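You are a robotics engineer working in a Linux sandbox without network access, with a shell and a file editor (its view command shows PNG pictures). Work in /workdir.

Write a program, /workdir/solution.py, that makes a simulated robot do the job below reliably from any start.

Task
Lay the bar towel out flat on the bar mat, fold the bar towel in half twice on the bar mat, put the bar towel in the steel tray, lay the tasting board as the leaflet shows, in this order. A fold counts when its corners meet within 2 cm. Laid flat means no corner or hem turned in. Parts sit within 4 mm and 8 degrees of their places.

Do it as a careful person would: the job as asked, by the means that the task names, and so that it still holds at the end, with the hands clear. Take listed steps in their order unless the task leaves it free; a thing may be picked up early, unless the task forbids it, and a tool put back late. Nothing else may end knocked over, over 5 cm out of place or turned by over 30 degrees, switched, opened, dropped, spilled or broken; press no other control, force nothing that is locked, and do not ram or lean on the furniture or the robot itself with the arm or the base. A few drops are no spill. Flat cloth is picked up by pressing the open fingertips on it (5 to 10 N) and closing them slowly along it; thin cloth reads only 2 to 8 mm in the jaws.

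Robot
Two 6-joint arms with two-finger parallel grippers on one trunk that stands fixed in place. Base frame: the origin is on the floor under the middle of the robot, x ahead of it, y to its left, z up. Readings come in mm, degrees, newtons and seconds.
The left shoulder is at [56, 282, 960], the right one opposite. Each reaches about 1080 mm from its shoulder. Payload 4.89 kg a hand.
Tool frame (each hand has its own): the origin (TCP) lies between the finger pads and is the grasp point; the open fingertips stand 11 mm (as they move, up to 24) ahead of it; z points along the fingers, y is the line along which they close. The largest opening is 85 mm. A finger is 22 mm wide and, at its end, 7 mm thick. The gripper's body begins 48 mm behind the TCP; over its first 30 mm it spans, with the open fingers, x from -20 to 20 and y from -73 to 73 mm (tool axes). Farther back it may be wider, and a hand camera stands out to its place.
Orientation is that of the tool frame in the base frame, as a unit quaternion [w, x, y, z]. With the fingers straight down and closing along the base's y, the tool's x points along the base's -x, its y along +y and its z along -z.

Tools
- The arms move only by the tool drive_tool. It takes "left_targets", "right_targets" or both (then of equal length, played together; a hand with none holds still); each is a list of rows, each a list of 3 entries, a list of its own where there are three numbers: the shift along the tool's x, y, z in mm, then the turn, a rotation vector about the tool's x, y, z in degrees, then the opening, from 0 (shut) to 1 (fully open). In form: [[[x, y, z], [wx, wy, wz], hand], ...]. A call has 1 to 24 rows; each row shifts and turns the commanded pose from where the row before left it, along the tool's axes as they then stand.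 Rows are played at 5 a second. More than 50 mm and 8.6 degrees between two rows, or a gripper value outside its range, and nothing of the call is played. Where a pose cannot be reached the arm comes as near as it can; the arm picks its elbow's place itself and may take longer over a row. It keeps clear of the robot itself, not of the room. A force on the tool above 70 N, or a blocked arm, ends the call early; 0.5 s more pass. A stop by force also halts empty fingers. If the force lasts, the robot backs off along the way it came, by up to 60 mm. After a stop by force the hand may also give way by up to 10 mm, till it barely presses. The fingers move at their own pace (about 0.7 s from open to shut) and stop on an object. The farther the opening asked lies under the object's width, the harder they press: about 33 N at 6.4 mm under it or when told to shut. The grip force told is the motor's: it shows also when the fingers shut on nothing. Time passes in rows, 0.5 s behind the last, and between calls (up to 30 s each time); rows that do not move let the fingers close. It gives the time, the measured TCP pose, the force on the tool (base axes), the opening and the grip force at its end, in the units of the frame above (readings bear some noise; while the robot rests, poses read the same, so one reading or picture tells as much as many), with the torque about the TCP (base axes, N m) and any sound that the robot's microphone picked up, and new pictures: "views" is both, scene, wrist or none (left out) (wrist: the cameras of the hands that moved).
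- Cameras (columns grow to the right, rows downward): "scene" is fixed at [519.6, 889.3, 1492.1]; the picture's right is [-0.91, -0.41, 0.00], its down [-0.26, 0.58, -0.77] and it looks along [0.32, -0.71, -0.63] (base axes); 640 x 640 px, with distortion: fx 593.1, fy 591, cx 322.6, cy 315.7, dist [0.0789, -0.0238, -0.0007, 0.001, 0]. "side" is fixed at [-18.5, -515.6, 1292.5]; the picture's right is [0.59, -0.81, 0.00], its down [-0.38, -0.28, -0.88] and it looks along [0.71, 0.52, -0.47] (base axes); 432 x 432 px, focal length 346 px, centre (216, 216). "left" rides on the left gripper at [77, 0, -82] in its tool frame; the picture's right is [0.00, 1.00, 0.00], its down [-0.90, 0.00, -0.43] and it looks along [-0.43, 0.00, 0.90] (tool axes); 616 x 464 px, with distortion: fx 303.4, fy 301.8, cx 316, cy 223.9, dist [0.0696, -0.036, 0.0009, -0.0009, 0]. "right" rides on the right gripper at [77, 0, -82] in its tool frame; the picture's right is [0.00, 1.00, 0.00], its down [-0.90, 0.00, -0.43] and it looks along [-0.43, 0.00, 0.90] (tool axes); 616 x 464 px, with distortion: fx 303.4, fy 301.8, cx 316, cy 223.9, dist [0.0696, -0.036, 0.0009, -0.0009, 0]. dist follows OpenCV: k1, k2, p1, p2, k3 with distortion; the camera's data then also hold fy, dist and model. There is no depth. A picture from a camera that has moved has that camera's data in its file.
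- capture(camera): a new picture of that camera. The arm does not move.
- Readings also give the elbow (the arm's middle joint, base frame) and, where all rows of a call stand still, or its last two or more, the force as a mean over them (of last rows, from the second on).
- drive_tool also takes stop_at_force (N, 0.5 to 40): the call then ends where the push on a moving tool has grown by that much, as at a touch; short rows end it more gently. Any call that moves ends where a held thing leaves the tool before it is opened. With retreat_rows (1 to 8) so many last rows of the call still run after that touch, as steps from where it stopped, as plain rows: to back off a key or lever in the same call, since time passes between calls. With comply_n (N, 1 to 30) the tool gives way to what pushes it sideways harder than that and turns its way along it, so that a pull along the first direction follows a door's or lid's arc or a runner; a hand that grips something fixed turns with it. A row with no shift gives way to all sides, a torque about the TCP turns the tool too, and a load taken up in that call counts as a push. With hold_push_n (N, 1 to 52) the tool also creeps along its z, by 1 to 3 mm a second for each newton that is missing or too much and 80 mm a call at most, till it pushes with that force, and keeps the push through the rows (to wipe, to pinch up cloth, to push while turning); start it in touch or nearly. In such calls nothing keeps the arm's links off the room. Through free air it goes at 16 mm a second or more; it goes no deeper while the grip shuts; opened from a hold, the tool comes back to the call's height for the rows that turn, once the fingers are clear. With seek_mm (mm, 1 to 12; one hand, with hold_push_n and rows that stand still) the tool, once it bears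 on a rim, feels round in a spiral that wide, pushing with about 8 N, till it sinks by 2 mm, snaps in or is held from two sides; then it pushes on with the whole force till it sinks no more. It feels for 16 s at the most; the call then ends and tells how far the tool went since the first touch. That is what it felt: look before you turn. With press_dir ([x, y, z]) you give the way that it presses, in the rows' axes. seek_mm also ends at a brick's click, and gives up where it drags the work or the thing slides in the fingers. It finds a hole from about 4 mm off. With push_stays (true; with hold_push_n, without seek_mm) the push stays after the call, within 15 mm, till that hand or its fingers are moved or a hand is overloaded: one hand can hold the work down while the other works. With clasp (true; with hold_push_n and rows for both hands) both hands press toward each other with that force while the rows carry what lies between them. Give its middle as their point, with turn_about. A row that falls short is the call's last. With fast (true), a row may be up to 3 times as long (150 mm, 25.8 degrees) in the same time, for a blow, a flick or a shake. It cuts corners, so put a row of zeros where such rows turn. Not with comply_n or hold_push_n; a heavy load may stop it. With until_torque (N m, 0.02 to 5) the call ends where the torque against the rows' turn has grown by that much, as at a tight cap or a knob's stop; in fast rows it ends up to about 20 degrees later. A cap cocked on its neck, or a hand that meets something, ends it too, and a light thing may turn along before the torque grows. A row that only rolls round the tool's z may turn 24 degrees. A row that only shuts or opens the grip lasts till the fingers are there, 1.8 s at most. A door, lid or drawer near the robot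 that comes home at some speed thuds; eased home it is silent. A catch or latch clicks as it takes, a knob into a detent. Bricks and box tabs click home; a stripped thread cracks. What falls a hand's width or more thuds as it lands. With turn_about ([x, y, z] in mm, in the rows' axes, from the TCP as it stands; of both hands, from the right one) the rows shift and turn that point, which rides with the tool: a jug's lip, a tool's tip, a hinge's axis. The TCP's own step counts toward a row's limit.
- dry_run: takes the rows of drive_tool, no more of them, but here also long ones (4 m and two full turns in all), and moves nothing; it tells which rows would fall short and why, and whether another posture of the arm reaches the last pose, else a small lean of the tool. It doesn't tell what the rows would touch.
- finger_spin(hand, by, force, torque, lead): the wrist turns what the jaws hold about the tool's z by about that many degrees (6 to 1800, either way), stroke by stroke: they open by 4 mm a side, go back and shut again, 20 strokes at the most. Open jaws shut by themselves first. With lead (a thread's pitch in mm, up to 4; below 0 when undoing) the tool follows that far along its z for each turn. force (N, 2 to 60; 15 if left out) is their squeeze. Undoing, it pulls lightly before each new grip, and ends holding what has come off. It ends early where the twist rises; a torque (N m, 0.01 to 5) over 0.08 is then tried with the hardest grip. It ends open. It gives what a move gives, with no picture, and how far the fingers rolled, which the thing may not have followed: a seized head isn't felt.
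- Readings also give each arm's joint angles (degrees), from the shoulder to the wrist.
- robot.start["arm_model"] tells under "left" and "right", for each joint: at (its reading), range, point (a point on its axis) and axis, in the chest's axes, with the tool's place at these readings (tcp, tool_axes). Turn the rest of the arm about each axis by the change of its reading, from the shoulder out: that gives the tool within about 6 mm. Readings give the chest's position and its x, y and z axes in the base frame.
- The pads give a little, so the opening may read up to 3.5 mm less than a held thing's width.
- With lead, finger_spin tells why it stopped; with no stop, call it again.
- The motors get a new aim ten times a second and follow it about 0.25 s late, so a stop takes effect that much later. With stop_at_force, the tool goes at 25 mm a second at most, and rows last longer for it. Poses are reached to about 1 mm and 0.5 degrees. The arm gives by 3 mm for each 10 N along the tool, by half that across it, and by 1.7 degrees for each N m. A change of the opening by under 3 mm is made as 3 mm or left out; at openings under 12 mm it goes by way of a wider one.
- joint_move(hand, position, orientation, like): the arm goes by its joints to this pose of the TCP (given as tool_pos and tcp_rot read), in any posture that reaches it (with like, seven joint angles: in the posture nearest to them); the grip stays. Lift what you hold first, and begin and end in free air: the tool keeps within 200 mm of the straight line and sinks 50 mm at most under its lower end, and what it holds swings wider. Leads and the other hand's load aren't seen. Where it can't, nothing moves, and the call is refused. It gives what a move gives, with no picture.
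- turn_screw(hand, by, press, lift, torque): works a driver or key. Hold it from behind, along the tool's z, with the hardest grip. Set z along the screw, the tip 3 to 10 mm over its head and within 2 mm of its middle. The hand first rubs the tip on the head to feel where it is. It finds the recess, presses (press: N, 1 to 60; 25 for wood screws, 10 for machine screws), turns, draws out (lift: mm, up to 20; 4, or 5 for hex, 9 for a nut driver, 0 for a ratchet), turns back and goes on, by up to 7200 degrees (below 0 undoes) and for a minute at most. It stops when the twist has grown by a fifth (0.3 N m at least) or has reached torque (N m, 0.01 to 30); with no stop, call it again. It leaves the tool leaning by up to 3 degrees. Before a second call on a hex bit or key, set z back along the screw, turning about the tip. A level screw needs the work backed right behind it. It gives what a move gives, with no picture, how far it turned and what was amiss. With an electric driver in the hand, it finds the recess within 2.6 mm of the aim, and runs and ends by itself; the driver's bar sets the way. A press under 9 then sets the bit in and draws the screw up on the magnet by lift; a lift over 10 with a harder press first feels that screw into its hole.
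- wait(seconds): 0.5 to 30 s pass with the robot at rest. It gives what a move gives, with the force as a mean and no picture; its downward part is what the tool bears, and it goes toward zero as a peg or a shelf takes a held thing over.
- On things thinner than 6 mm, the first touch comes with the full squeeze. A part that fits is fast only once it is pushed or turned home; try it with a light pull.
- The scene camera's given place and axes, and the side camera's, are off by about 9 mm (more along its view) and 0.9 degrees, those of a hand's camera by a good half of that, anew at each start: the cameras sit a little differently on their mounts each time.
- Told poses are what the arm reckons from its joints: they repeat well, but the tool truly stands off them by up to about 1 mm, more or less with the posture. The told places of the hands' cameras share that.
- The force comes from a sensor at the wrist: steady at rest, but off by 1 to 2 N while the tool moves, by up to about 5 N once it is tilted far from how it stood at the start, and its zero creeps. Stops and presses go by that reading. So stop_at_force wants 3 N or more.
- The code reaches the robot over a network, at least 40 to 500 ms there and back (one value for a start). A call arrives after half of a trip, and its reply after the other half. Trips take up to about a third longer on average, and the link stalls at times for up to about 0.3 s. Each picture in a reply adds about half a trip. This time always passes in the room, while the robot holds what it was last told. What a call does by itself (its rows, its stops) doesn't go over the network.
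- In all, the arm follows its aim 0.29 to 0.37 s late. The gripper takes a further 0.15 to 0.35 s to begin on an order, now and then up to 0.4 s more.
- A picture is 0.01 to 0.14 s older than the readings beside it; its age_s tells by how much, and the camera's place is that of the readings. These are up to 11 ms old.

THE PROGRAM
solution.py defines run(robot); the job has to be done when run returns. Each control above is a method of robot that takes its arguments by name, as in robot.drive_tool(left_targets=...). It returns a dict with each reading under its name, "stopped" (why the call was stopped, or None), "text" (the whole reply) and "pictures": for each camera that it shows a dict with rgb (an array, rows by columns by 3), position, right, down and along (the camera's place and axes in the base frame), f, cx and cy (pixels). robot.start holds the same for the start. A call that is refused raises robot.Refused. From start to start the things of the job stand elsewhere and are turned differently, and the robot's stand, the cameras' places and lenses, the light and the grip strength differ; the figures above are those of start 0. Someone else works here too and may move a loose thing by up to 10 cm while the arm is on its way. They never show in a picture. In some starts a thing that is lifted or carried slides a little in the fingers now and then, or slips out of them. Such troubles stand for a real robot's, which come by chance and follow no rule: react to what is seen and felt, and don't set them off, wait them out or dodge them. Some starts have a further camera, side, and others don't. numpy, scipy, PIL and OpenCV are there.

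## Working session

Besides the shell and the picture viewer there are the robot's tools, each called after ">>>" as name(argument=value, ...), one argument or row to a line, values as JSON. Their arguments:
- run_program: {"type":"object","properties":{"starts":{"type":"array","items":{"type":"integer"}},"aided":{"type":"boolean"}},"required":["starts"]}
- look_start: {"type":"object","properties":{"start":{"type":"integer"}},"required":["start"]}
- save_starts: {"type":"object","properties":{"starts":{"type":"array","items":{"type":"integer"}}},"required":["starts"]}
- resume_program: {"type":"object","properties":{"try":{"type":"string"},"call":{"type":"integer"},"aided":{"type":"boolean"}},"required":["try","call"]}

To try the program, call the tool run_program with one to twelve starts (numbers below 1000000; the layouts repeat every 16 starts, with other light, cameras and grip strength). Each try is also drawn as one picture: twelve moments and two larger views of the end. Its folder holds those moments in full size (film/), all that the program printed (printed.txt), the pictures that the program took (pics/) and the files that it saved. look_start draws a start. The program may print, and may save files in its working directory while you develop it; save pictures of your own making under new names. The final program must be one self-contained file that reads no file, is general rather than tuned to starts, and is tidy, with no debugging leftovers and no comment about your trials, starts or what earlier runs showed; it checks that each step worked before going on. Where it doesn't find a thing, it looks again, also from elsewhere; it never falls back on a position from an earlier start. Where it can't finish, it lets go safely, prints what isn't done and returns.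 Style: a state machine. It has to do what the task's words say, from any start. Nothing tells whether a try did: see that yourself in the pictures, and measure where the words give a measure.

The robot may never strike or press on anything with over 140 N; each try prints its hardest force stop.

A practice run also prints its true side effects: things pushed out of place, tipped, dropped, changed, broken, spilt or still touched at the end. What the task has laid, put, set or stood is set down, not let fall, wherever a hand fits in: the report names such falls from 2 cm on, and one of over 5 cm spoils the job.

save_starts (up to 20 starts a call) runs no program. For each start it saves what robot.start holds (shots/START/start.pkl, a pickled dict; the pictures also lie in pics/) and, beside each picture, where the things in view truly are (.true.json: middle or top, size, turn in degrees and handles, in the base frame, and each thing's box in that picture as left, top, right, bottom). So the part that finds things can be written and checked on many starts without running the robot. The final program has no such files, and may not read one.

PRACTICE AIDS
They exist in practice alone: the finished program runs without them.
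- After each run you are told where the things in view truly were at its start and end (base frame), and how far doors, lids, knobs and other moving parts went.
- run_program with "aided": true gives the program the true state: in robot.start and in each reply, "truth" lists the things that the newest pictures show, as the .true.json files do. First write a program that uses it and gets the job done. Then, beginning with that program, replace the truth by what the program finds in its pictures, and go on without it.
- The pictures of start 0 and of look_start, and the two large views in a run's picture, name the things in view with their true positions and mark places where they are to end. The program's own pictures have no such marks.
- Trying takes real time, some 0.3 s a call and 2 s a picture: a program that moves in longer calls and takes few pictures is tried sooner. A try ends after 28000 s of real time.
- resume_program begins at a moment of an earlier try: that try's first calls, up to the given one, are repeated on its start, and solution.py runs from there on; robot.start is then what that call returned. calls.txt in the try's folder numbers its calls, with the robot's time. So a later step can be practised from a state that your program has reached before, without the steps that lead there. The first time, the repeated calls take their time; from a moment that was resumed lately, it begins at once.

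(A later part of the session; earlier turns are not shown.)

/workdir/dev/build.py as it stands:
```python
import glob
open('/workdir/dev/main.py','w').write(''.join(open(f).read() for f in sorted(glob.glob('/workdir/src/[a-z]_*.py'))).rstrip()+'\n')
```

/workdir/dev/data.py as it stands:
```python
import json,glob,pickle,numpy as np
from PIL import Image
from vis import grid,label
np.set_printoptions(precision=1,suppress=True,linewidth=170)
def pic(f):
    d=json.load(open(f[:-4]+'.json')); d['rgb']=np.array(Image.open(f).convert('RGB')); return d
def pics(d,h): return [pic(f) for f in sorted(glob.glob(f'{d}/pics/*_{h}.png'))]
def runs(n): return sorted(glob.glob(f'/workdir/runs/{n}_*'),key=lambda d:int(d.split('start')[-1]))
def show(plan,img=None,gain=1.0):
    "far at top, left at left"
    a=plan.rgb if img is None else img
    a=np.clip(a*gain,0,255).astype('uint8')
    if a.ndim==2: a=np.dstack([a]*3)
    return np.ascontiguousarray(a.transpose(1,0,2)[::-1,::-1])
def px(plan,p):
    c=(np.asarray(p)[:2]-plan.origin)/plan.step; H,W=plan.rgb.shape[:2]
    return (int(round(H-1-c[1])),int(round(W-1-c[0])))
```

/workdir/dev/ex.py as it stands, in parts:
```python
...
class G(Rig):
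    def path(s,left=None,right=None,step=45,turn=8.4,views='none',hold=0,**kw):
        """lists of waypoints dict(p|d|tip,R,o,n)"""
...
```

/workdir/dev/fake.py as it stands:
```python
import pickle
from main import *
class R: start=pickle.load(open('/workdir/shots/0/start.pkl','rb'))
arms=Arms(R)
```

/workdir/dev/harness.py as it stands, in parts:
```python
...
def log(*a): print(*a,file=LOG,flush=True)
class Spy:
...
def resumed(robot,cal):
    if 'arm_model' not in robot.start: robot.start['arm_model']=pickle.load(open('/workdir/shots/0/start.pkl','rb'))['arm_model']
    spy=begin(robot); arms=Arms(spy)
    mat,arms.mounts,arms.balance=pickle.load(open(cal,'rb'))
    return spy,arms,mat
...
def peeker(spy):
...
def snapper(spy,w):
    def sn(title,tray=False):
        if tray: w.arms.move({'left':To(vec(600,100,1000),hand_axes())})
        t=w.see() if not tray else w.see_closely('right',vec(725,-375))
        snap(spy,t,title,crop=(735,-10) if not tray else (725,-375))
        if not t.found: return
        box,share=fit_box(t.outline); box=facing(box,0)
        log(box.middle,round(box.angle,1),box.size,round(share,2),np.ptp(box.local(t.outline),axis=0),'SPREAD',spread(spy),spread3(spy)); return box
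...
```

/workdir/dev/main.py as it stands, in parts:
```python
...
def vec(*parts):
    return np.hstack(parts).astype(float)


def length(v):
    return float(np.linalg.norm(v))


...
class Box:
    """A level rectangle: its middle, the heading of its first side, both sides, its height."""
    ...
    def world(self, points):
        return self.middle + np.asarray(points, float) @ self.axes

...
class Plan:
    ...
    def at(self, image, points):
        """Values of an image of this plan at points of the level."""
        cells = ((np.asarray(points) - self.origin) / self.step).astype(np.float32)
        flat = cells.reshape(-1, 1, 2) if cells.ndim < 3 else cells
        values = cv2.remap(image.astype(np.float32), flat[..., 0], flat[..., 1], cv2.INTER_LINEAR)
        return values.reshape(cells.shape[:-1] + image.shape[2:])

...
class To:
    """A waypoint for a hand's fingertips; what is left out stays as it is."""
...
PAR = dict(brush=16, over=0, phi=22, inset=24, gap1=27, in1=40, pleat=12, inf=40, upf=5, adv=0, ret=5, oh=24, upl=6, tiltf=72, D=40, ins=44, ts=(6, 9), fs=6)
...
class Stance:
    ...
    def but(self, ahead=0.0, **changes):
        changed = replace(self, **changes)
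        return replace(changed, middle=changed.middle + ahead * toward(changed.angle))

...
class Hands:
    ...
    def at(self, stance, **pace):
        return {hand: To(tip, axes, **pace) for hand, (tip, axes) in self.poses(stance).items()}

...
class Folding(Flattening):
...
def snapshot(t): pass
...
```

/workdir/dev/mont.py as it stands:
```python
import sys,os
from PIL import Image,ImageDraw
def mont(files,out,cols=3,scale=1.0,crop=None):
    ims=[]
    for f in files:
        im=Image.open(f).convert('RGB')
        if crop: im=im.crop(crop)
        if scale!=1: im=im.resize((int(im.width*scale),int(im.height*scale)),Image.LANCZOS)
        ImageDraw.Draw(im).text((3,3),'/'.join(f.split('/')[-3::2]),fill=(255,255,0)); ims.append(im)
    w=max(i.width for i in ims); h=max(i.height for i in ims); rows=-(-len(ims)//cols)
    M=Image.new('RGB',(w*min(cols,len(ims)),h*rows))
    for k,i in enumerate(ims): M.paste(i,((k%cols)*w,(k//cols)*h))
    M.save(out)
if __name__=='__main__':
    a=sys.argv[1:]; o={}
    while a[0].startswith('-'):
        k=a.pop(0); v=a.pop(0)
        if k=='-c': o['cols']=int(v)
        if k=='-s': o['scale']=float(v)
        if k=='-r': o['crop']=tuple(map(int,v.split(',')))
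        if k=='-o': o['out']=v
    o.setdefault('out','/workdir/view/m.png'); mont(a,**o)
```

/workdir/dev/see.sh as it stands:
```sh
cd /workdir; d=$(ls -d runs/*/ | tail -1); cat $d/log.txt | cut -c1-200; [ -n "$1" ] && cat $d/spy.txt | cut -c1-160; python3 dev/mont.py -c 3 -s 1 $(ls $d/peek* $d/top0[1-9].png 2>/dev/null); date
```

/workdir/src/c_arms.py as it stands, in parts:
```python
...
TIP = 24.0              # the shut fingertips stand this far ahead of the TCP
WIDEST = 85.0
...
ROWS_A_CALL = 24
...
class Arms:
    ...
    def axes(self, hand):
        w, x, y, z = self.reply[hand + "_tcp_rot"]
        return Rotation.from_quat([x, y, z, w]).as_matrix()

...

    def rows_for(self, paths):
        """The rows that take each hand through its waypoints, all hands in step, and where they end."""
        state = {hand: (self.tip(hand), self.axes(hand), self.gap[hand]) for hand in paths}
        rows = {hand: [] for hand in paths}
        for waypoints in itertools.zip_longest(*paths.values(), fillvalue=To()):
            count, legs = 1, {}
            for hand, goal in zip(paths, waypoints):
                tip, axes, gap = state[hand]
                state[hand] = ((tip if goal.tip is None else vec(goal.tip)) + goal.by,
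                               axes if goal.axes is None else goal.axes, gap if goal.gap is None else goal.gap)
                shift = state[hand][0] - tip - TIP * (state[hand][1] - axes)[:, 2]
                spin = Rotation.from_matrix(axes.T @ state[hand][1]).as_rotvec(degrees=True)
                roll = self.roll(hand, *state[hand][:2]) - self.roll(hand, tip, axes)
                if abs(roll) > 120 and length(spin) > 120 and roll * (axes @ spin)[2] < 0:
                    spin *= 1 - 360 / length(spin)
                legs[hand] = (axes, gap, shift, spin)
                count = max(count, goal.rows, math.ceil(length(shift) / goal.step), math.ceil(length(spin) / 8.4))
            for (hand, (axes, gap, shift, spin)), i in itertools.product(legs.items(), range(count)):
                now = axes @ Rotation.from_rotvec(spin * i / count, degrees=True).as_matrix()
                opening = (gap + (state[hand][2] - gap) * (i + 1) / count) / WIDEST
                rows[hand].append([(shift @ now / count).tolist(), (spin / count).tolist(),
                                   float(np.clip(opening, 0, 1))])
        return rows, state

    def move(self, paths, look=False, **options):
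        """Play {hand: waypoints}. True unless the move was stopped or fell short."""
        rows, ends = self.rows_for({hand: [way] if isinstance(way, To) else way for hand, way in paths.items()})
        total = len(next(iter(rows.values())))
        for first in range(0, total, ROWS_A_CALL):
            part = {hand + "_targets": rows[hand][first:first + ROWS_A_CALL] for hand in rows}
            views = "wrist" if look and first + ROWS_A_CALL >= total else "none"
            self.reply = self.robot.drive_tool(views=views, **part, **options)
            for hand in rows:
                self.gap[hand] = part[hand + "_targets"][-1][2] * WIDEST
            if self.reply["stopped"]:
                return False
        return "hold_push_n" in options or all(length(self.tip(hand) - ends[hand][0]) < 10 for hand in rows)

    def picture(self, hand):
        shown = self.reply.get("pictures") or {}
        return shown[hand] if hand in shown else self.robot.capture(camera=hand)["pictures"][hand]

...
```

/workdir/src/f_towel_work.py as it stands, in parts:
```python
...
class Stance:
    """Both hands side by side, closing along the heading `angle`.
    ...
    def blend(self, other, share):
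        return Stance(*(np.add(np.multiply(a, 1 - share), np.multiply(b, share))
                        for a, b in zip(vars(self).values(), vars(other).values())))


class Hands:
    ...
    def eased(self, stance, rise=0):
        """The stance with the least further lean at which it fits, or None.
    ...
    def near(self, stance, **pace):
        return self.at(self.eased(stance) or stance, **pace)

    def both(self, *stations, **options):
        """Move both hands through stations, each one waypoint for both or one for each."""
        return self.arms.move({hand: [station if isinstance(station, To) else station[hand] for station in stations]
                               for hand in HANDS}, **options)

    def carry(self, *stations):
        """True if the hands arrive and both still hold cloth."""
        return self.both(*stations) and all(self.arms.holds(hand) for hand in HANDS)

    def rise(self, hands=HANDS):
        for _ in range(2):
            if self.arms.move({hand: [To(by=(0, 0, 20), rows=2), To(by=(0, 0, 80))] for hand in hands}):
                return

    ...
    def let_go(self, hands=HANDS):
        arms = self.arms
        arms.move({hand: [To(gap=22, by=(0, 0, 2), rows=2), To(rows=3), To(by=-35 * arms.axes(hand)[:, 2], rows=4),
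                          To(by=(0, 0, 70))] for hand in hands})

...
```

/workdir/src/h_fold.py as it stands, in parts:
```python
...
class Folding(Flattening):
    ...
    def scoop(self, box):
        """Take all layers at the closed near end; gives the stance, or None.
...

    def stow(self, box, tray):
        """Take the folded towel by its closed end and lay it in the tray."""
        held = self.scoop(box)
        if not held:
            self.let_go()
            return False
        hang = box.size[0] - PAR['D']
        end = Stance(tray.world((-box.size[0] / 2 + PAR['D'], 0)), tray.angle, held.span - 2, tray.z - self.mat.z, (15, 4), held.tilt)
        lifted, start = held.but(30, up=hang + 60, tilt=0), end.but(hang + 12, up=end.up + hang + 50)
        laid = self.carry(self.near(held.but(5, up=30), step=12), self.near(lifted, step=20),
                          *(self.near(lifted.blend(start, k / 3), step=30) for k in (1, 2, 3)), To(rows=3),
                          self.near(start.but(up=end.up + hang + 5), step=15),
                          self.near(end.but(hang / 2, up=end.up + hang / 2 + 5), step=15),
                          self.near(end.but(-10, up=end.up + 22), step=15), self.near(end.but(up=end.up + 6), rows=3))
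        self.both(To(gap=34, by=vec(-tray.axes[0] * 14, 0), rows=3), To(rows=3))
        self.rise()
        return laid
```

View /workdir/view/m.png

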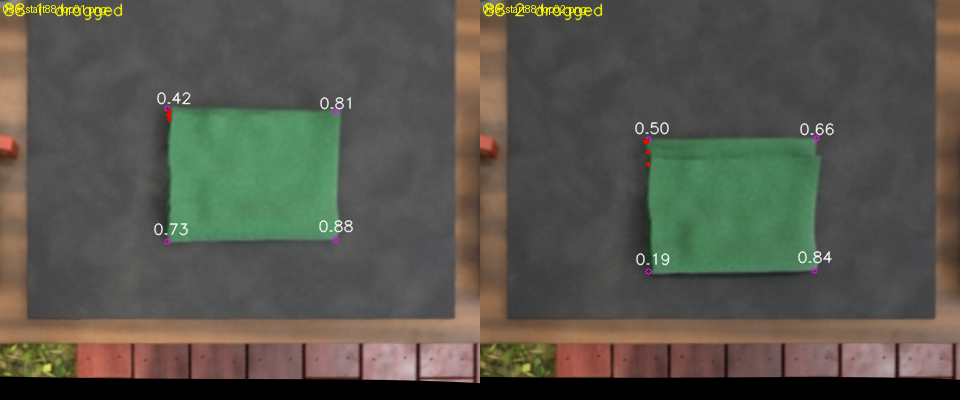

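```bash
cd /workdir; cat > solution.py <<'E'
import sys
sys.path.insert(0,'/workdir/dev')
from harness import *
def run(robot):
    spy,arms,mat=resumed(robot,'/workdir/runs/031_start88/cal.pkl')
    w=Folding(arms,mat); w.table_edge=-210.
    peek=main.snapshot=peeker(spy); sn=snapper(spy,w)
    box=sn('fold2')
    for k in range(3):
        st=Stance(box.world((-box.size[0]/2+38,0)),box.angle,box.size[1]-50,up=6,splay=(4,4))
        f=(20,10,5)[k]
        w.both(w.at(st.but(up=60),gap=0),To(),w.at(st,step=15))
        w.both(To(rows=8),hold_push_n=f)
        if k==0: peek()
        w.both(To(),To(by=(-35,0,0),step=6),To(),hold_push_n=f)
        w.rise()
        box=sn(f'dragged {f}')
E
```

```text
(no output)
```

>>> resume_program(
  try="035_start88",
  call=98,
  aided=true,
)

```text
start 88: the program ran to its end; ended at 336 s after 19 calls; force stops 0; side effects: none; picture: runs/037_start88/film.png
truly, at the start (base frame, mm): bar towel middle [945.0, -341.0, 761.0], its own corners [[885.0, -362.0, 741.0], [950.0, -431.0, 759.0], [985.0, -422.0, 744.0], [872.0, -274.0, 741.0]], 20% lying open; bar mat top [800.0, -10.0, 744.0], turned -90.0 degrees; towel tray top [725.0, -375.0, 744.0], turned -90.0 degrees; yellow taster glass middle [902.0, 334.0, 776.0], turned -111.0 degrees; yellow name block middle [793.0, 395.0, 756.0], turned -84.0 degrees; red taster glass middle [935.0, 518.0, 776.0], turned -68.0 degrees; red name block middle [787.0, 236.0, 756.0], turned -101.0 degrees; black taster glass middle [944.0, 226.0, 776.0], turned -124.0 degrees; black name block middle [898.0, 432.0, 756.0], turned -110.0 degrees; blue taster glass middle [967.0, 418.0, 776.0], turned -104.0 degrees; blue name block middle [838.0, 288.0,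 756.0], turned -87.0 degrees; tasting board middle [705.0, 370.0, 755.0], turned -90.0 degrees; steel tray middle [725.0, -375.0, 751.0], turned -90.0 degrees
truly, at the end (base frame, mm): bar towel middle [712.0, -17.0, 749.0], its own corners [[786.0, 63.0, 748.0], [755.0, 55.0, 753.0], [721.0, 67.0, 758.0], [811.0, 53.0, 745.0]], 31% lying open; bar mat top [800.0, -10.0, 744.0], turned -90.0 degrees; towel tray top [725.0, -375.0, 744.0], turned -90.0 degrees; yellow taster glass middle [902.0, 334.0, 776.0], turned -111.0 degrees; yellow name block middle [793.0, 395.0, 756.0], turned -84.0 degrees; red taster glass middle [935.0, 518.0, 776.0], turned -68.0 degrees; red name block middle [787.0, 236.0, 756.0], turned -101.0 degrees; black taster glass middle [944.0, 226.0, 776.0], turned -124.0 degrees; black name block middle [898.0, 432.0, 756.0], turned -110.0 degrees; blue taster glass middle [967.0, 418.0, 776.0], turned -104.0 degrees; blue name block middle [838.0, 288.0, 756.0], turned -87.0 degrees
```

```bash
bash /workdir/dev/see.sh 1
```

```text
== 0 fold2 t293 #1 real8 (822 62 746) (825 62 753) (821 60 760) (820 62 745) open 0.27 top 760
[762. -21.] -0.1 [131. 168.] 1.0 [134. 170.] SPREAD 5 15
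peek (822 62 746) (825 62 754) (820 61 760) (820 62 745) open 0.27 top 760
== 1 dragged 20 t309 #9 real60 (816 59 747) (814 54 754) (787 62 759) (820 60 745) open 0.28 top 767
[748. -21.] -2.3 [140. 167.] 0.89 [143. 171.] SPREAD 33 36
== 2 dragged 10 t322 #14 real103 (796 63 748) (785 55 757) (755 64 758) (813 59 745) open 0.29 top 778
[739. -20.] 0.3 [145. 165.] 0.79 [152. 167.] SPREAD 58 60
== 3 dragged 5 t336 #19 real144 (786 63 748) (755 55 753) (721 67 758) (811 53 745) open 0.31 top 776
[727. -19.] -2.0 [157. 166.] 0.72 [170. 170.] SPREAD 91 92
1 293.1 drive_tool l [ 720.  129. 1137.] o84.8 g0 f[ 0. -0. -0.] r [ 720. -151. 1137.] o85.1 g0 f[-0.  0. -0.] 
2 297.6 drive_tool l [734.  39. 774.] o0.0 g21 f[0. 0. 1.] r [735. -82. 773.] o0.0 g23 f[-1.  1.  0.] 
3 299.9 drive_tool l [734.  38. 772.] o0.0 g21 f[-5.  3. 20.] r [736. -82. 771.] o0.0 g23 f[-5. -1. 20.] 
6 302.6 drive_tool l [705.  38. 771.] o0.0 g22 f[ 9. -1. 20.] r [707. -82. 771.] o0.0 g22 f[14.  1. 20.] 
7 304.1 drive_tool l [702.  38. 859.] o0.0 g21 f[0. 0. 0.] r [704. -82. 859.] o0.0 g23 f[-1.  0. -1.] 
8 305.6 drive_tool l [702.  38. 959.] o0.0 g22 f[-0. -0.  0.] r [704. -81. 959.] o0.0 g22 f[-0.  0. -1.] 
9 308.8 drive_tool l [ 719.  129. 1138.] o85.1 g0 f[-0.  0. -0.] r [ 721. -151. 1138.] o85.1 g0 f[-0.  1. -1.] 
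10 313.2 drive_tool l [719.  40. 774.] o0.0 g22 f[ 0. -0.  1.] r [713. -82. 774.] o0.0 g21 f[-0.  0.  0.] 
11 315.5 drive_tool l [720.  40. 772.] o0.0 g22 f[-3.  1. 10.] r [713. -82. 771.] o0.0 g21 f[ 0. -1.  8.] 
12 317.9 drive_tool l [688.  40. 772.] o0.0 g22 f[ 6. -1. 10.] r [682. -80. 771.] o0.0 g21 f[ 6.  0. 10.] 
13 319.4 drive_tool l [686.  40. 867.] o0.0 g22 f[ 0. -1.  0.] r [680. -81. 865.] o0.0 g21 f[-1.  0. -0.] 
14 322.5 drive_tool l [ 720.  129. 1137.] o85.1 g0 f[-0.  0. -1.] r [ 721. -149. 1138.] o85.1 g0 f[-0.  0. -1.] 
15 327.0 drive_tool l [705.  40. 774.] o0.0 g23 f[-0. -1.  2.] r [704. -78. 774.] o0.0 g23 f[-0.  0.  0.] 
16 329.3 drive_tool l [705.  41. 773.] o0.0 g23 f[-1. -1.  5.] r [705. -78. 772.] o0.0 g23 f[-1.  0.  4.] 
17 331.6 drive_tool l [670.  40. 773.] o0.0 g23 f[3. 0. 4.] r [672. -78. 772.] o0.0 g23 f[4. 1. 6.] 
18 333.1 drive_tool l [670.  40. 870.] o0.0 g23 f[ 0. -0. -1.] r [670. -78. 870.] o0.0 g22 f[-1.  0. -1.] 
19 336.2 drive_tool l [ 720.  130. 1138.] o85.1 g0 f[-0. -0. -1.] r [ 719. -150. 1138.] o84.8 g0 f[-0.  1. -1.] 
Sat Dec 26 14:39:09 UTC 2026
```

View /workdir/view/m.png

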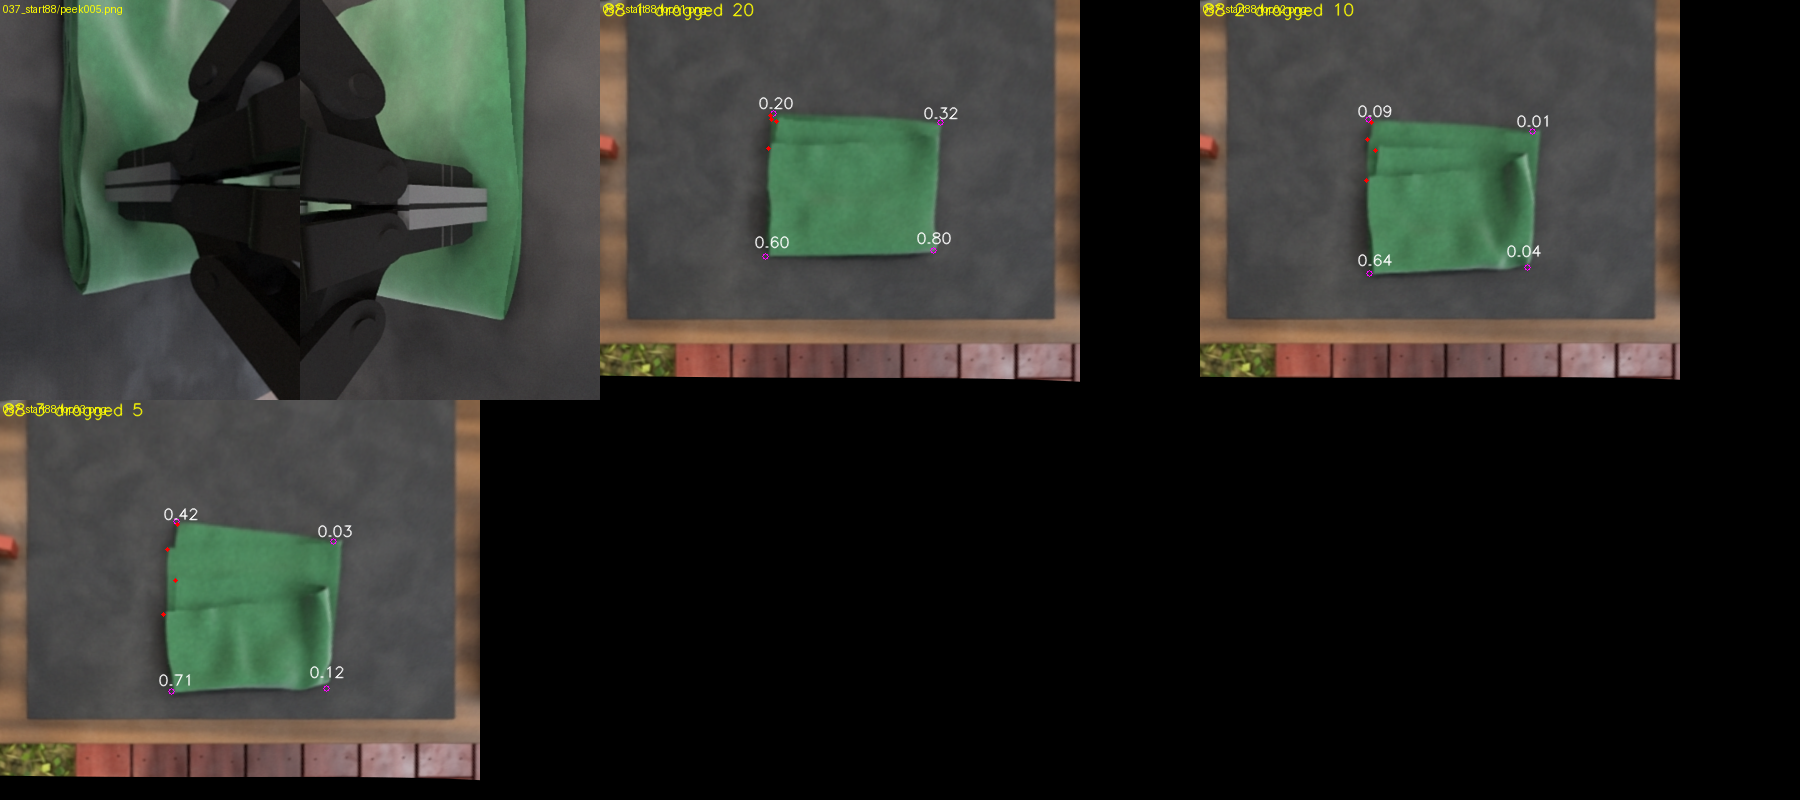

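```bash
cd /workdir; python3 - <<'E'
p='src/h_fold.py'; s=open(p).read()
a=s.index("    def stow")
s=s[:a]+'''    def stow(self, box, tray):
        """Take the folded towel by its closed end and draw it over the far rim into the tray."""
        held = self.scoop(box)
        snapshot(None)
        if not held:
            self.let_go()
            return False
        floor = tray.z - self.mat.z
        end = Stance(tray.world((-box.size[0] / 2 + PAR['D'], 0)), tray.angle, held.span - 2, floor, (15, 4), held.tilt)
        rim = tray.size[0] / 2 + box.size[0] / 2 - PAR['D']
        lifted, start = held.but(40, up=165, tilt=0), end.but(rim + 75, up=floor + 155)
        laid = self.carry(self.near(held.but(5, up=30), step=12), self.near(lifted, step=20))
        snapshot(None)
        laid = self.carry(*(self.near(lifted.blend(start, k / 3), step=30) for k in (1, 2, 3)), To(rows=2),
                          self.near(end.but(rim, up=floor + 92), step=15),
                          self.near(end.but(25, up=floor + 32), step=15),
                          self.near(end.but(-4, up=floor + 14), step=10), self.near(end.but(up=floor + 8), rows=2))
        snapshot(None)
        self.both(To(gap=34, by=vec(-tray.axes[0] * 12, 0), rows=3), To(rows=3))
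        snapshot(None)
        self.rise()
        return laid


'''
open(p,'w').write(s)
E
python3 dev/build.py
cat > solution.py <<'E'
import sys
sys.path.insert(0,'/workdir/dev')
from harness import *
def run(robot):
    spy,arms,mat=resumed(robot,'/workdir/runs/031_start88/cal.pkl')
    w=Folding(arms,mat); w.table_edge=-210.
    peek=main.snapshot=peeker(spy); sn=snapper(spy,w)
    PAR.update(D=32)
    box=sn('fold2')
    log(w.stow(box,Box(vec(725,-375),0,vec(184,234),744))); sn('tray',True)
E
```

```text
(no output)
```

>>> resume_program(
  try="035_start88",
  call=98,
  aided=true,
)

```text
start 88: the program ran to its end; ended at 331 s after 23 calls; force stops 0; side effects: none; picture: runs/038_start88/film.png
truly, at the start (base frame, mm): bar towel middle [945.0, -341.0, 761.0], its own corners [[885.0, -362.0, 741.0], [950.0, -431.0, 759.0], [985.0, -422.0, 744.0], [872.0, -274.0, 741.0]], 20% lying open; bar mat top [800.0, -10.0, 744.0], turned -90.0 degrees; towel tray top [725.0, -375.0, 744.0], turned -90.0 degrees; yellow taster glass middle [902.0, 334.0, 776.0], turned -111.0 degrees; yellow name block middle [793.0, 395.0, 756.0], turned -84.0 degrees; red taster glass middle [935.0, 518.0, 776.0], turned -68.0 degrees; red name block middle [787.0, 236.0, 756.0], turned -101.0 degrees; black taster glass middle [944.0, 226.0, 776.0], turned -124.0 degrees; black name block middle [898.0, 432.0, 756.0], turned -110.0 degrees; blue taster glass middle [967.0, 418.0, 776.0], turned -104.0 degrees; blue name block middle [838.0, 288.0, 756.0], turned -87.0 degrees; tasting board middle [705.0, 370.0, 755.0], turned -90.0 degrees; steel tray middle [725.0, -375.0, 751.0], turned -90.0 degrees
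truly, at the end (base frame, mm): bar towel middle [696.0, -293.0, 764.0], its own corners [[798.0, -280.0, 747.0], [799.0, -283.0, 749.0], [727.0, -203.0, 745.0], [724.0, -221.0, 745.0]], 25% lying open; bar mat top [800.0, -10.0, 744.0], turned -90.0 degrees; towel tray top [725.0, -375.0, 744.0], turned -90.0 degrees; yellow taster glass middle [902.0, 334.0, 776.0], turned -111.0 degrees; yellow name block middle [793.0, 395.0, 756.0], turned -84.0 degrees; red taster glass middle [935.0, 518.0, 776.0], turned -68.0 degrees; red name block middle [787.0, 236.0, 756.0], turned -101.0 degrees; black taster glass middle [944.0, 226.0, 776.0], turned -124.0 degrees; black name block middle [898.0, 432.0, 756.0], turned -110.0 degrees; blue taster glass middle [967.0, 418.0, 776.0], turned -104.0 degrees; blue name block middle [838.0, 288.0, 756.0], turned -87.0 degrees; steel tray middle [725.0, -375.0, 751.0], turned -90.0 degrees; tasting board middle [705.0, 370.0, 755.0], turned -90.0 degrees
```

```bash
bash /workdir/dev/see.sh 1
```

```text
== 0 fold2 t293 #1 real8 (822 62 746) (825 62 753) (821 60 760) (820 62 745) open 0.27 top 760
[762. -21.] -0.1 [131. 168.] 1.0 [134. 170.] SPREAD 5 15
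303s #4 grip 22.9 20.1 o 12.0 14.0
305s #5 grip 22.4 20.0 o 12.0 14.0
307s #6 grip 21.8 19.7 o 12.0 14.0
peek (822 61 746) (826 61 754) (819 62 760) (820 62 745) open 0.24 top 771
peek (787 -13 760) (797 -14 765) (783 61 814) (756 51 797) open 0.1 top 927
   !! 13 left hand out of reach, approached as far as the arm can: row 11 (row 11: joint 3 at its end (1 is at the shoulder); short by 6.0 mm and 1.0 degrees)
peek (800 -270 750) (804 -277 750) (709 -206 757) (723 -220 745) open 0.15 top 859
peek (798 -277 748) (800 -281 752) (726 -203 745) (724 -221 745) open 0.25 top 793
False
== 1 tray t331 #23 real154 (798 -280 747) (799 -283 749) (727 -203 745) (724 -221 745) open 0.25 top 792
[ 694. -284.] 6.5 [107. 148.] 0.51 [161. 174.] SPREAD 108 108
1 293.1 drive_tool l [ 720.  129. 1137.] o84.8 g0 f[ 0. -0. -0.] r [ 720. -151. 1137.] o85.1 g0 f[-0.  0. -0.] 
2 297.4 drive_tool l [704.  43. 776.] o44.8 g0 f[ 0. -1.  1.] r [704. -86. 776.] o44.0 g0 f[-1.  0.  0.] 
3 300.2 drive_tool l [716.  41. 771.] o17.6 g0 f[-3. -0.  4.] r [716. -86. 771.] o18.8 g2 f[-5.  1.  6.] 
4 302.7 drive_tool l [715.  41. 772.] o12.0 g23 f[-2. -0.  3.] r [716. -86. 771.] o14.0 g20 f[-1.  1.  0.] 
5 304.6 drive_tool l [715.  42. 773.] o12.0 g22 f[-1. -1.  1.] r [716. -86. 773.] o14.0 g20 f[-1.  1.  0.] 
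6 306.6 drive_tool l [716.  42. 774.] o12.0 g22 f[-1. -0.  0.] r [716. -86. 775.] o14.0 g20 f[-0.  0. -0.] 
7 308.5 drive_tool l [715.  42. 776.] o12.0 g22 f[-0. -0. -0.] r [716. -86. 777.] o14.0 g20 f[-0.  0. -0.] 
10 311.8 drive_tool l [766.  42. 933.] o12.0 g22 f[-0. -1.  0.] r [766. -84. 933.] o14.0 g20 f[-0.  0. -1.] 
13 315.5 drive_tool l [ 849. -209.  923.] o11.2 g20 f[ 0. -6. -0.] r [ 853. -343.  926.] o14.0 g20 f[-1.  6. -0.] 
14 319.3 drive_tool l [ 705. -211.  862.] o11.2 g21 f[ 1. -4.  0.] r [ 709. -343.  865.] o14.0 g20 f[-0.  4.  0.] 
17 321.7 drive_tool l [ 694. -208.  862.] o33.9 g0 f[ 1. -0.  0.] r [ 697. -344.  864.] o33.6 g0 f[ 0.  0. -0.] 
20 323.6 drive_tool l [ 694. -210.  962.] o33.9 g0 f[ 0. -0. -0.] r [ 698. -344.  965.] o33.6 g0 f[-0.  1. -1.] 
21 326.5 drive_tool l [ 599.  101. 1024.] o33.9 g0 f[-0.  0.  1.] r [ 698. -344.  965.] o33.6 g0 f[ 0.  0. -1.] 
22 329.6 drive_tool l [ 600.  100. 1024.] o33.9 g0 f[-1. -0. -0.] r [ 590. -315.  997.] o85.1 g0 f[-1. -0.  0.] 
23 331.2 drive_tool l [ 600.  100. 1024.] o33.9 g0 f[-0. -0.  0.] r [ 590. -434.  997.] o85.1 g0 f[-1.  0.  0.] 
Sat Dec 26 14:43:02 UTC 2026
```

View /workdir/view/m.png

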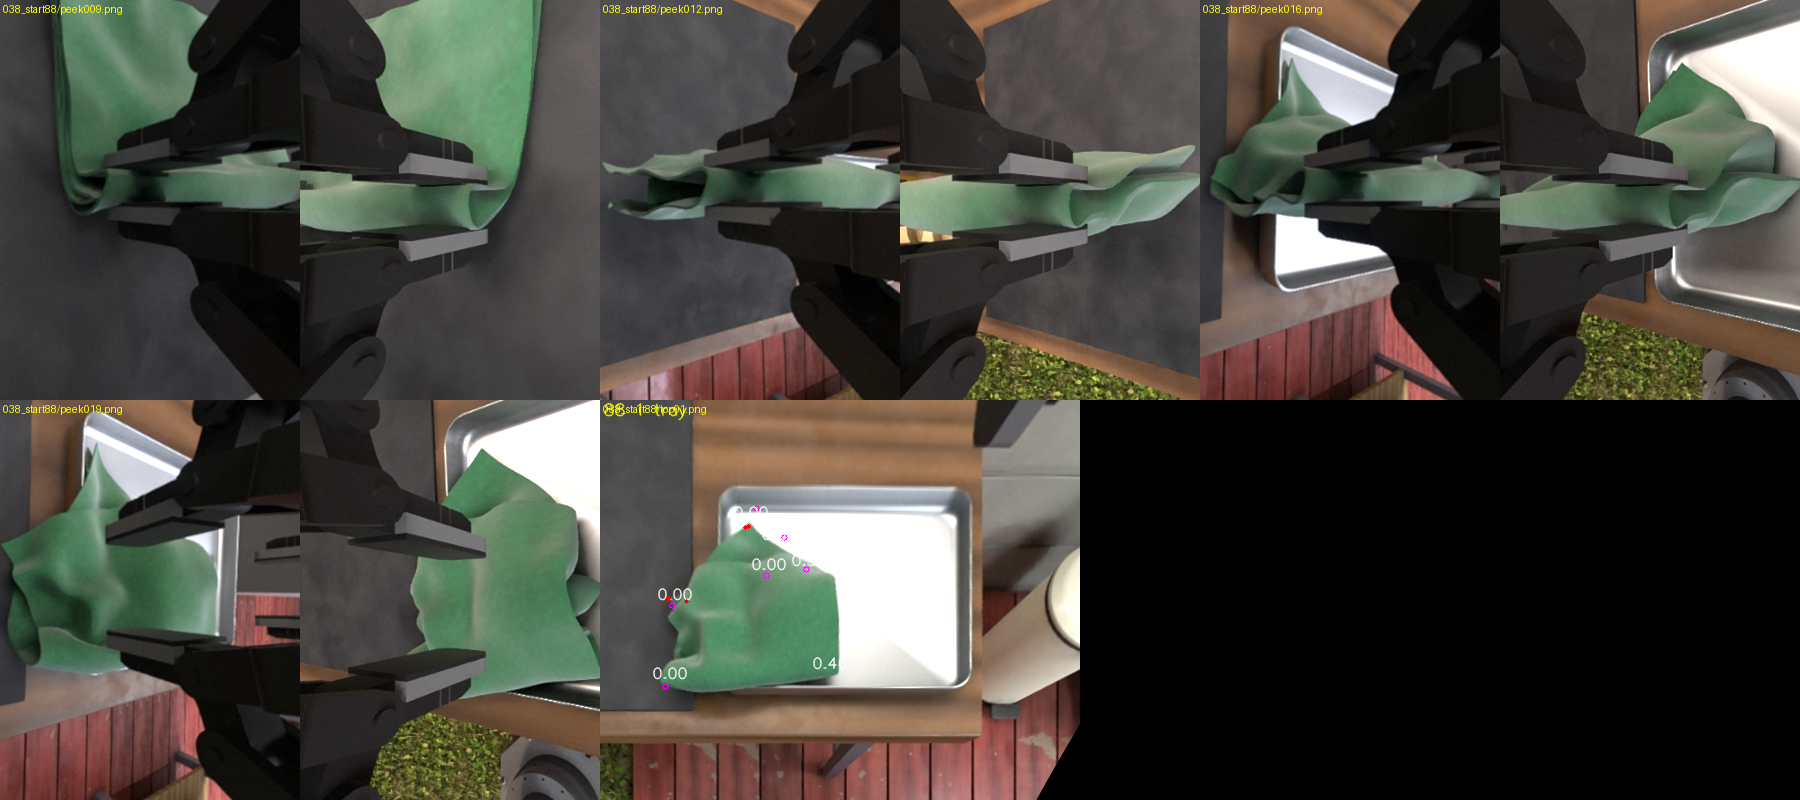

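```bash
cd /workdir; python3 - <<'E'
p='src/c_arms.py'; s=open(p).read()
a=s.index("    def rows_for"); b=s.index("    def picture")
s=s[:a]+'''    def rows_for(self, paths):
        """The rows that take each hand through its waypoints, all hands in step, and the TCP's place after each."""
        state = {hand: (self.tip(hand), self.axes(hand), self.gap[hand]) for hand in paths}
        rows, places = {hand: [] for hand in paths}, {hand: [] for hand in paths}
        for waypoints in itertools.zip_longest(*paths.values(), fillvalue=To()):
            count, legs = 1, {}
            for hand, goal in zip(paths, waypoints):
                tip, axes, gap = state[hand]
                state[hand] = ((tip if goal.tip is None else vec(goal.tip)) + goal.by,
                               axes if goal.axes is None else goal.axes, gap if goal.gap is None else goal.gap)
                shift = state[hand][0] - tip - TIP * (state[hand][1] - axes)[:, 2]
                spin = Rotation.from_matrix(axes.T @ state[hand][1]).as_rotvec(degrees=True)
                roll = self.roll(hand, *state[hand][:2]) - self.roll(hand, tip, axes)
                if abs(roll) > 120 and length(spin) > 120 and roll * (axes @ spin)[2] < 0:
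                    spin *= 1 - 360 / length(spin)
                legs[hand] = (tip - TIP * axes[:, 2], axes, gap, shift, spin)
                count = max(count, goal.rows, math.ceil(length(shift) / goal.step), math.ceil(length(spin) / 8.4))
            for (hand, (place, axes, gap, shift, spin)), i in itertools.product(legs.items(), range(count)):
                now = axes @ Rotation.from_rotvec(spin * i / count, degrees=True).as_matrix()
                opening = (gap + (state[hand][2] - gap) * (i + 1) / count) / WIDEST
                rows[hand].append([(shift @ now / count).tolist(), (spin / count).tolist(),
                                   float(np.clip(opening, 0, 1))])
                places[hand].append(place + shift * (i + 1) / count)
        return rows, places

    def move(self, paths, look=False, **options):
        """Play {hand: waypoints}. True unless the move was stopped or fell short."""
        rows, places = self.rows_for({hand: [way] if isinstance(way, To) else way for hand, way in paths.items()})
        total = len(next(iter(rows.values())))
        for first in range(0, total, ROWS_A_CALL):
            last = min(first + ROWS_A_CALL, total)
            part = {hand + "_targets": rows[hand][first:last] for hand in rows}
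            self.reply = self.robot.drive_tool(views="wrist" if look and last == total else "none", **part, **options)
            for hand in rows:
                self.gap[hand] = rows[hand][last - 1][2] * WIDEST
            off = max(length(self.reply[hand + "_tool_pos"] - places[hand][last - 1]) for hand in rows)
            if self.reply["stopped"] or (off > 10 and "hold_push_n" not in options):
                return False
        return True

'''+s[b:]
open(p,'w').write(s)
E
python3 dev/build.py
cat > /tmp/k.py <<'E'
import sys; sys.path.insert(0,'/workdir/dev')
from fake import *
mat=Box(vec(800,-10),0,vec(370,430),744); w=Folding(arms,mat)
for x,up in ((900,155),(870,140),(850,130),(820,92),(720,30),(700,8)):
  for sp in ((15,4),(25,4),(35,-5)):
    e=w.eased(Stance(vec(x,-375),0,122,up,sp,9)); print(x,up,sp,e and (e.splay,e.tilt))
E
python3 /tmp/k.py
```

```text
900 155 (15, 4) None
900 155 (25, 4) None
900 155 (35, -5) None
870 140 (15, 4) ((np.int64(33), np.int64(4)), 49)
870 140 (25, 4) ((np.int64(31), np.int64(4)), 49)
870 140 (35, -5) ((np.int64(35), np.int64(-5)), 49)
850 130 (15, 4) ((np.int64(27), np.int64(4)), 39)
850 130 (25, 4) ((np.int64(43), np.int64(4)), 29)
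850 130 (35, -5) ((np.int64(47), np.int64(-5)), 29)
820 92 (15, 4) ((np.int64(27), np.int64(4)), 29)
820 92 (25, 4) ((np.int64(37), np.int64(4)), 19)
820 92 (35, -5) ((np.int64(41), np.int64(-5)), 19)
720 30 (15, 4) ((np.int64(15), np.int64(4)), 9)
720 30 (25, 4) ((np.int64(25), np.int64(4)), 9)
720 30 (35, -5) ((np.int64(35), np.int64(-5)), 9)
700 8 (15, 4) ((np.int64(15), np.int64(4)), 9)
700 8 (25, 4) ((np.int64(25), np.int64(4)), 9)
700 8 (35, -5) ((np.int64(35), np.int64(-5)), 9)
```

```bash
cd /workdir; python3 - <<'E'
p='src/h_fold.py'; s=open(p).read()
a=s.index("        rim = tray.size"); b=s.index("        snapshot(None)\n        self.both(To(gap=34")
s=s[:a]+'''        rim, hang = tray.size[0] / 2 + box.size[0] / 2 - PAR['D'], box.size[0] - PAR['D']
        lifted, start = held.but(40, up=hang + 65, tilt=20), end.but(rim + 42, up=floor + hang + 50, splay=(30, 4), tilt=45)
        laid = self.carry(self.near(held.but(5, up=30), step=12), self.near(lifted, step=20))
        snapshot(None)
        laid = self.carry(*(self.near(lifted.blend(start, k / 3), step=30) for k in (1, 2, 3)), To(rows=2),
                          self.near(start.but(-10, up=floor + hang + 25), step=15),
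                          self.near(start.but(-50, up=floor + hang - 8, tilt=35), step=12),
                          self.near(end.but(25, up=floor + 30, tilt=15), step=15),
                          self.near(end.but(-4, up=floor + 14), step=10), self.near(end.but(up=floor + 8), rows=2))
'''+s[b:]
open(p,'w').write(s)
E
python3 dev/build.py; sed -i 's/D=32/D=52/' solution.py
```

```text
(no output)
```

>>> resume_program(
  try="035_start88",
  call=98,
  aided=true,
)

```text
start 88: the program ran to its end; ended at 333 s after 23 calls; force stops 0; side effects: none; picture: runs/039_start88/film.png
truly, at the start (base frame, mm): bar towel middle [945.0, -341.0, 761.0], its own corners [[885.0, -362.0, 741.0], [950.0, -431.0, 759.0], [985.0, -422.0, 744.0], [872.0, -274.0, 741.0]], 20% lying open; bar mat top [800.0, -10.0, 744.0], turned -90.0 degrees; towel tray top [725.0, -375.0, 744.0], turned -90.0 degrees; yellow taster glass middle [902.0, 334.0, 776.0], turned -111.0 degrees; yellow name block middle [793.0, 395.0, 756.0], turned -84.0 degrees; red taster glass middle [935.0, 518.0, 776.0], turned -68.0 degrees; red name block middle [787.0, 236.0, 756.0], turned -101.0 degrees; black taster glass middle [944.0, 226.0, 776.0], turned -124.0 degrees; black name block middle [898.0, 432.0, 756.0], turned -110.0 degrees; blue taster glass middle [967.0, 418.0, 776.0], turned -104.0 degrees; blue name block middle [838.0, 288.0, 756.0], turned -87.0 degrees; tasting board middle [705.0, 370.0, 755.0], turned -90.0 degrees; steel tray middle [725.0, -375.0, 751.0], turned -90.0 degrees
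truly, at the end (base frame, mm): bar towel middle [738.0, -373.0, 750.0], its own corners [[803.0, -295.0, 745.0], [806.0, -303.0, 754.0], [793.0, -297.0, 759.0], [816.0, -310.0, 745.0]], 26% lying open; bar mat top [800.0, -10.0, 744.0], turned -90.0 degrees; towel tray top [725.0, -375.0, 744.0], turned -90.0 degrees; yellow taster glass middle [902.0, 334.0, 776.0], turned -111.0 degrees; yellow name block middle [793.0, 395.0, 756.0], turned -84.0 degrees; red taster glass middle [935.0, 518.0, 776.0], turned -68.0 degrees; red name block middle [787.0, 236.0, 756.0], turned -101.0 degrees; black taster glass middle [944.0, 226.0, 776.0], turned -124.0 degrees; black name block middle [898.0, 432.0, 756.0], turned -110.0 degrees; blue taster glass middle [967.0, 418.0, 776.0], turned -104.0 degrees; blue name block middle [838.0, 288.0, 756.0], turned -87.0 degrees; steel tray middle [725.0, -375.0, 751.0], turned -90.0 degrees; tasting board middle [705.0, 370.0, 755.0], turned -90.0 degrees
```

```bash
bash /workdir/dev/see.sh 1
```

```text
== 0 fold2 t293 #1 real9 (822 62 746) (825 62 753) (821 60 760) (820 62 745) open 0.27 top 760
[762. -21.] -0.1 [131. 168.] 1.0 [134. 170.] SPREAD 5 15
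303s #4 grip 27.3 27.3 o 14.3 11.5
305s #5 grip 27.1 27.2 o 14.3 11.5
307s #6 grip 27.2 26.8 o 14.0 11.2
peek (836 59 746) (840 56 754) (822 61 761) (833 61 745) open 0.21 top 783
peek (790 60 789) (808 53 795) (810 63 818) (780 52 775) open 0.09 top 916
peek (803 -294 745) (806 -302 753) (796 -298 760) (816 -308 745) open 0.22 top 784
peek (803 -295 745) (806 -303 752) (794 -297 760) (816 -310 745) open 0.25 top 782
True
== 1 tray t333 #23 real180 (803 -295 745) (806 -303 754) (793 -297 759) (816 -310 745) open 0.26 top 770
[ 746. -375.] -6.8 [126. 168.] 0.86 [132. 171.] SPREAD 26 30
1 293.1 drive_tool l [ 720.  129. 1137.] o84.8 g0 f[ 0. -0. -0.] r [ 720. -151. 1137.] o85.1 g0 f[-0.  0. -0.] 
2 297.4 drive_tool l [714.  43. 777.] o64.1 g0 f[-0. -0.  1.] r [715. -86. 777.] o63.6 g0 f[-0.  1.  0.] 
3 300.8 drive_tool l [734.  41. 771.] o19.9 g4 f[-5. -1.  6.] r [736. -86. 771.] o17.6 g3 f[-7.  1.  6.] 
4 303.1 drive_tool l [736.  41. 772.] o14.3 g27 f[-2. -1.  2.] r [737. -86. 772.] o11.5 g27 f[-1.  1.  1.] 
5 305.0 drive_tool l [736.  42. 773.] o14.3 g27 f[-1. -1. -0.] r [737. -86. 773.] o11.5 g27 f[-1.  2.  0.] 
6 306.9 drive_tool l [736.  42. 775.] o14.0 g27 f[-1. -0. -0.] r [737. -86. 775.] o11.2 g27 f[-0.  1. -0.] 
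7 308.9 drive_tool l [736.  42. 777.] o14.0 g27 f[-0. -1. -1.] r [737. -86. 778.] o11.2 g27 f[-1.  1.  0.] 
10 312.2 drive_tool l [777.  42. 911.] o14.3 g27 f[ 0. -2. -0.] r [779. -84. 910.] o4.5 g28 f[-1.  2.  0.] 
13 318.2 drive_tool l [ 774. -305.  820.] o14.3 g27 f[ 1. -4. -1.] r [ 773. -438.  823.] o4.5 g28 f[-1.  4.  0.] 
14 320.9 drive_tool l [ 707. -307.  775.] o14.0 g27 f[-0. -2.  1.] r [ 708. -438.  778.] o4.5 g28 f[-0.  2.  2.] 
17 323.2 drive_tool l [ 696. -308.  774.] o34.4 g0 f[ 1. -1. -0.] r [ 696. -439.  777.] o33.6 g0 f[-0.  0.  0.] 
20 325.1 drive_tool l [ 696. -308.  874.] o33.9 g0 f[ 0. -1. -0.] r [ 696. -438.  877.] o33.6 g0 f[-1.  0. -1.] 
21 328.4 drive_tool l [ 601.  100. 1025.] o33.9 g0 f[ 0. -1.  0.] r [ 696. -438.  877.] o33.6 g0 f[-1.  0. -0.] 
22 331.5 drive_tool l [ 601.  100. 1025.] o33.9 g0 f[ 0. -0.  0.] r [ 590. -315.  997.] o84.8 g0 f[-0.  0.  0.] 
23 333.1 drive_tool l [ 601.  100. 1025.] o33.9 g0 f[ 0. -0.  0.] r [ 590. -435.  997.] o84.8 g0 f[-1.  1.  0.] 
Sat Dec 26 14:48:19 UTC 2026
```

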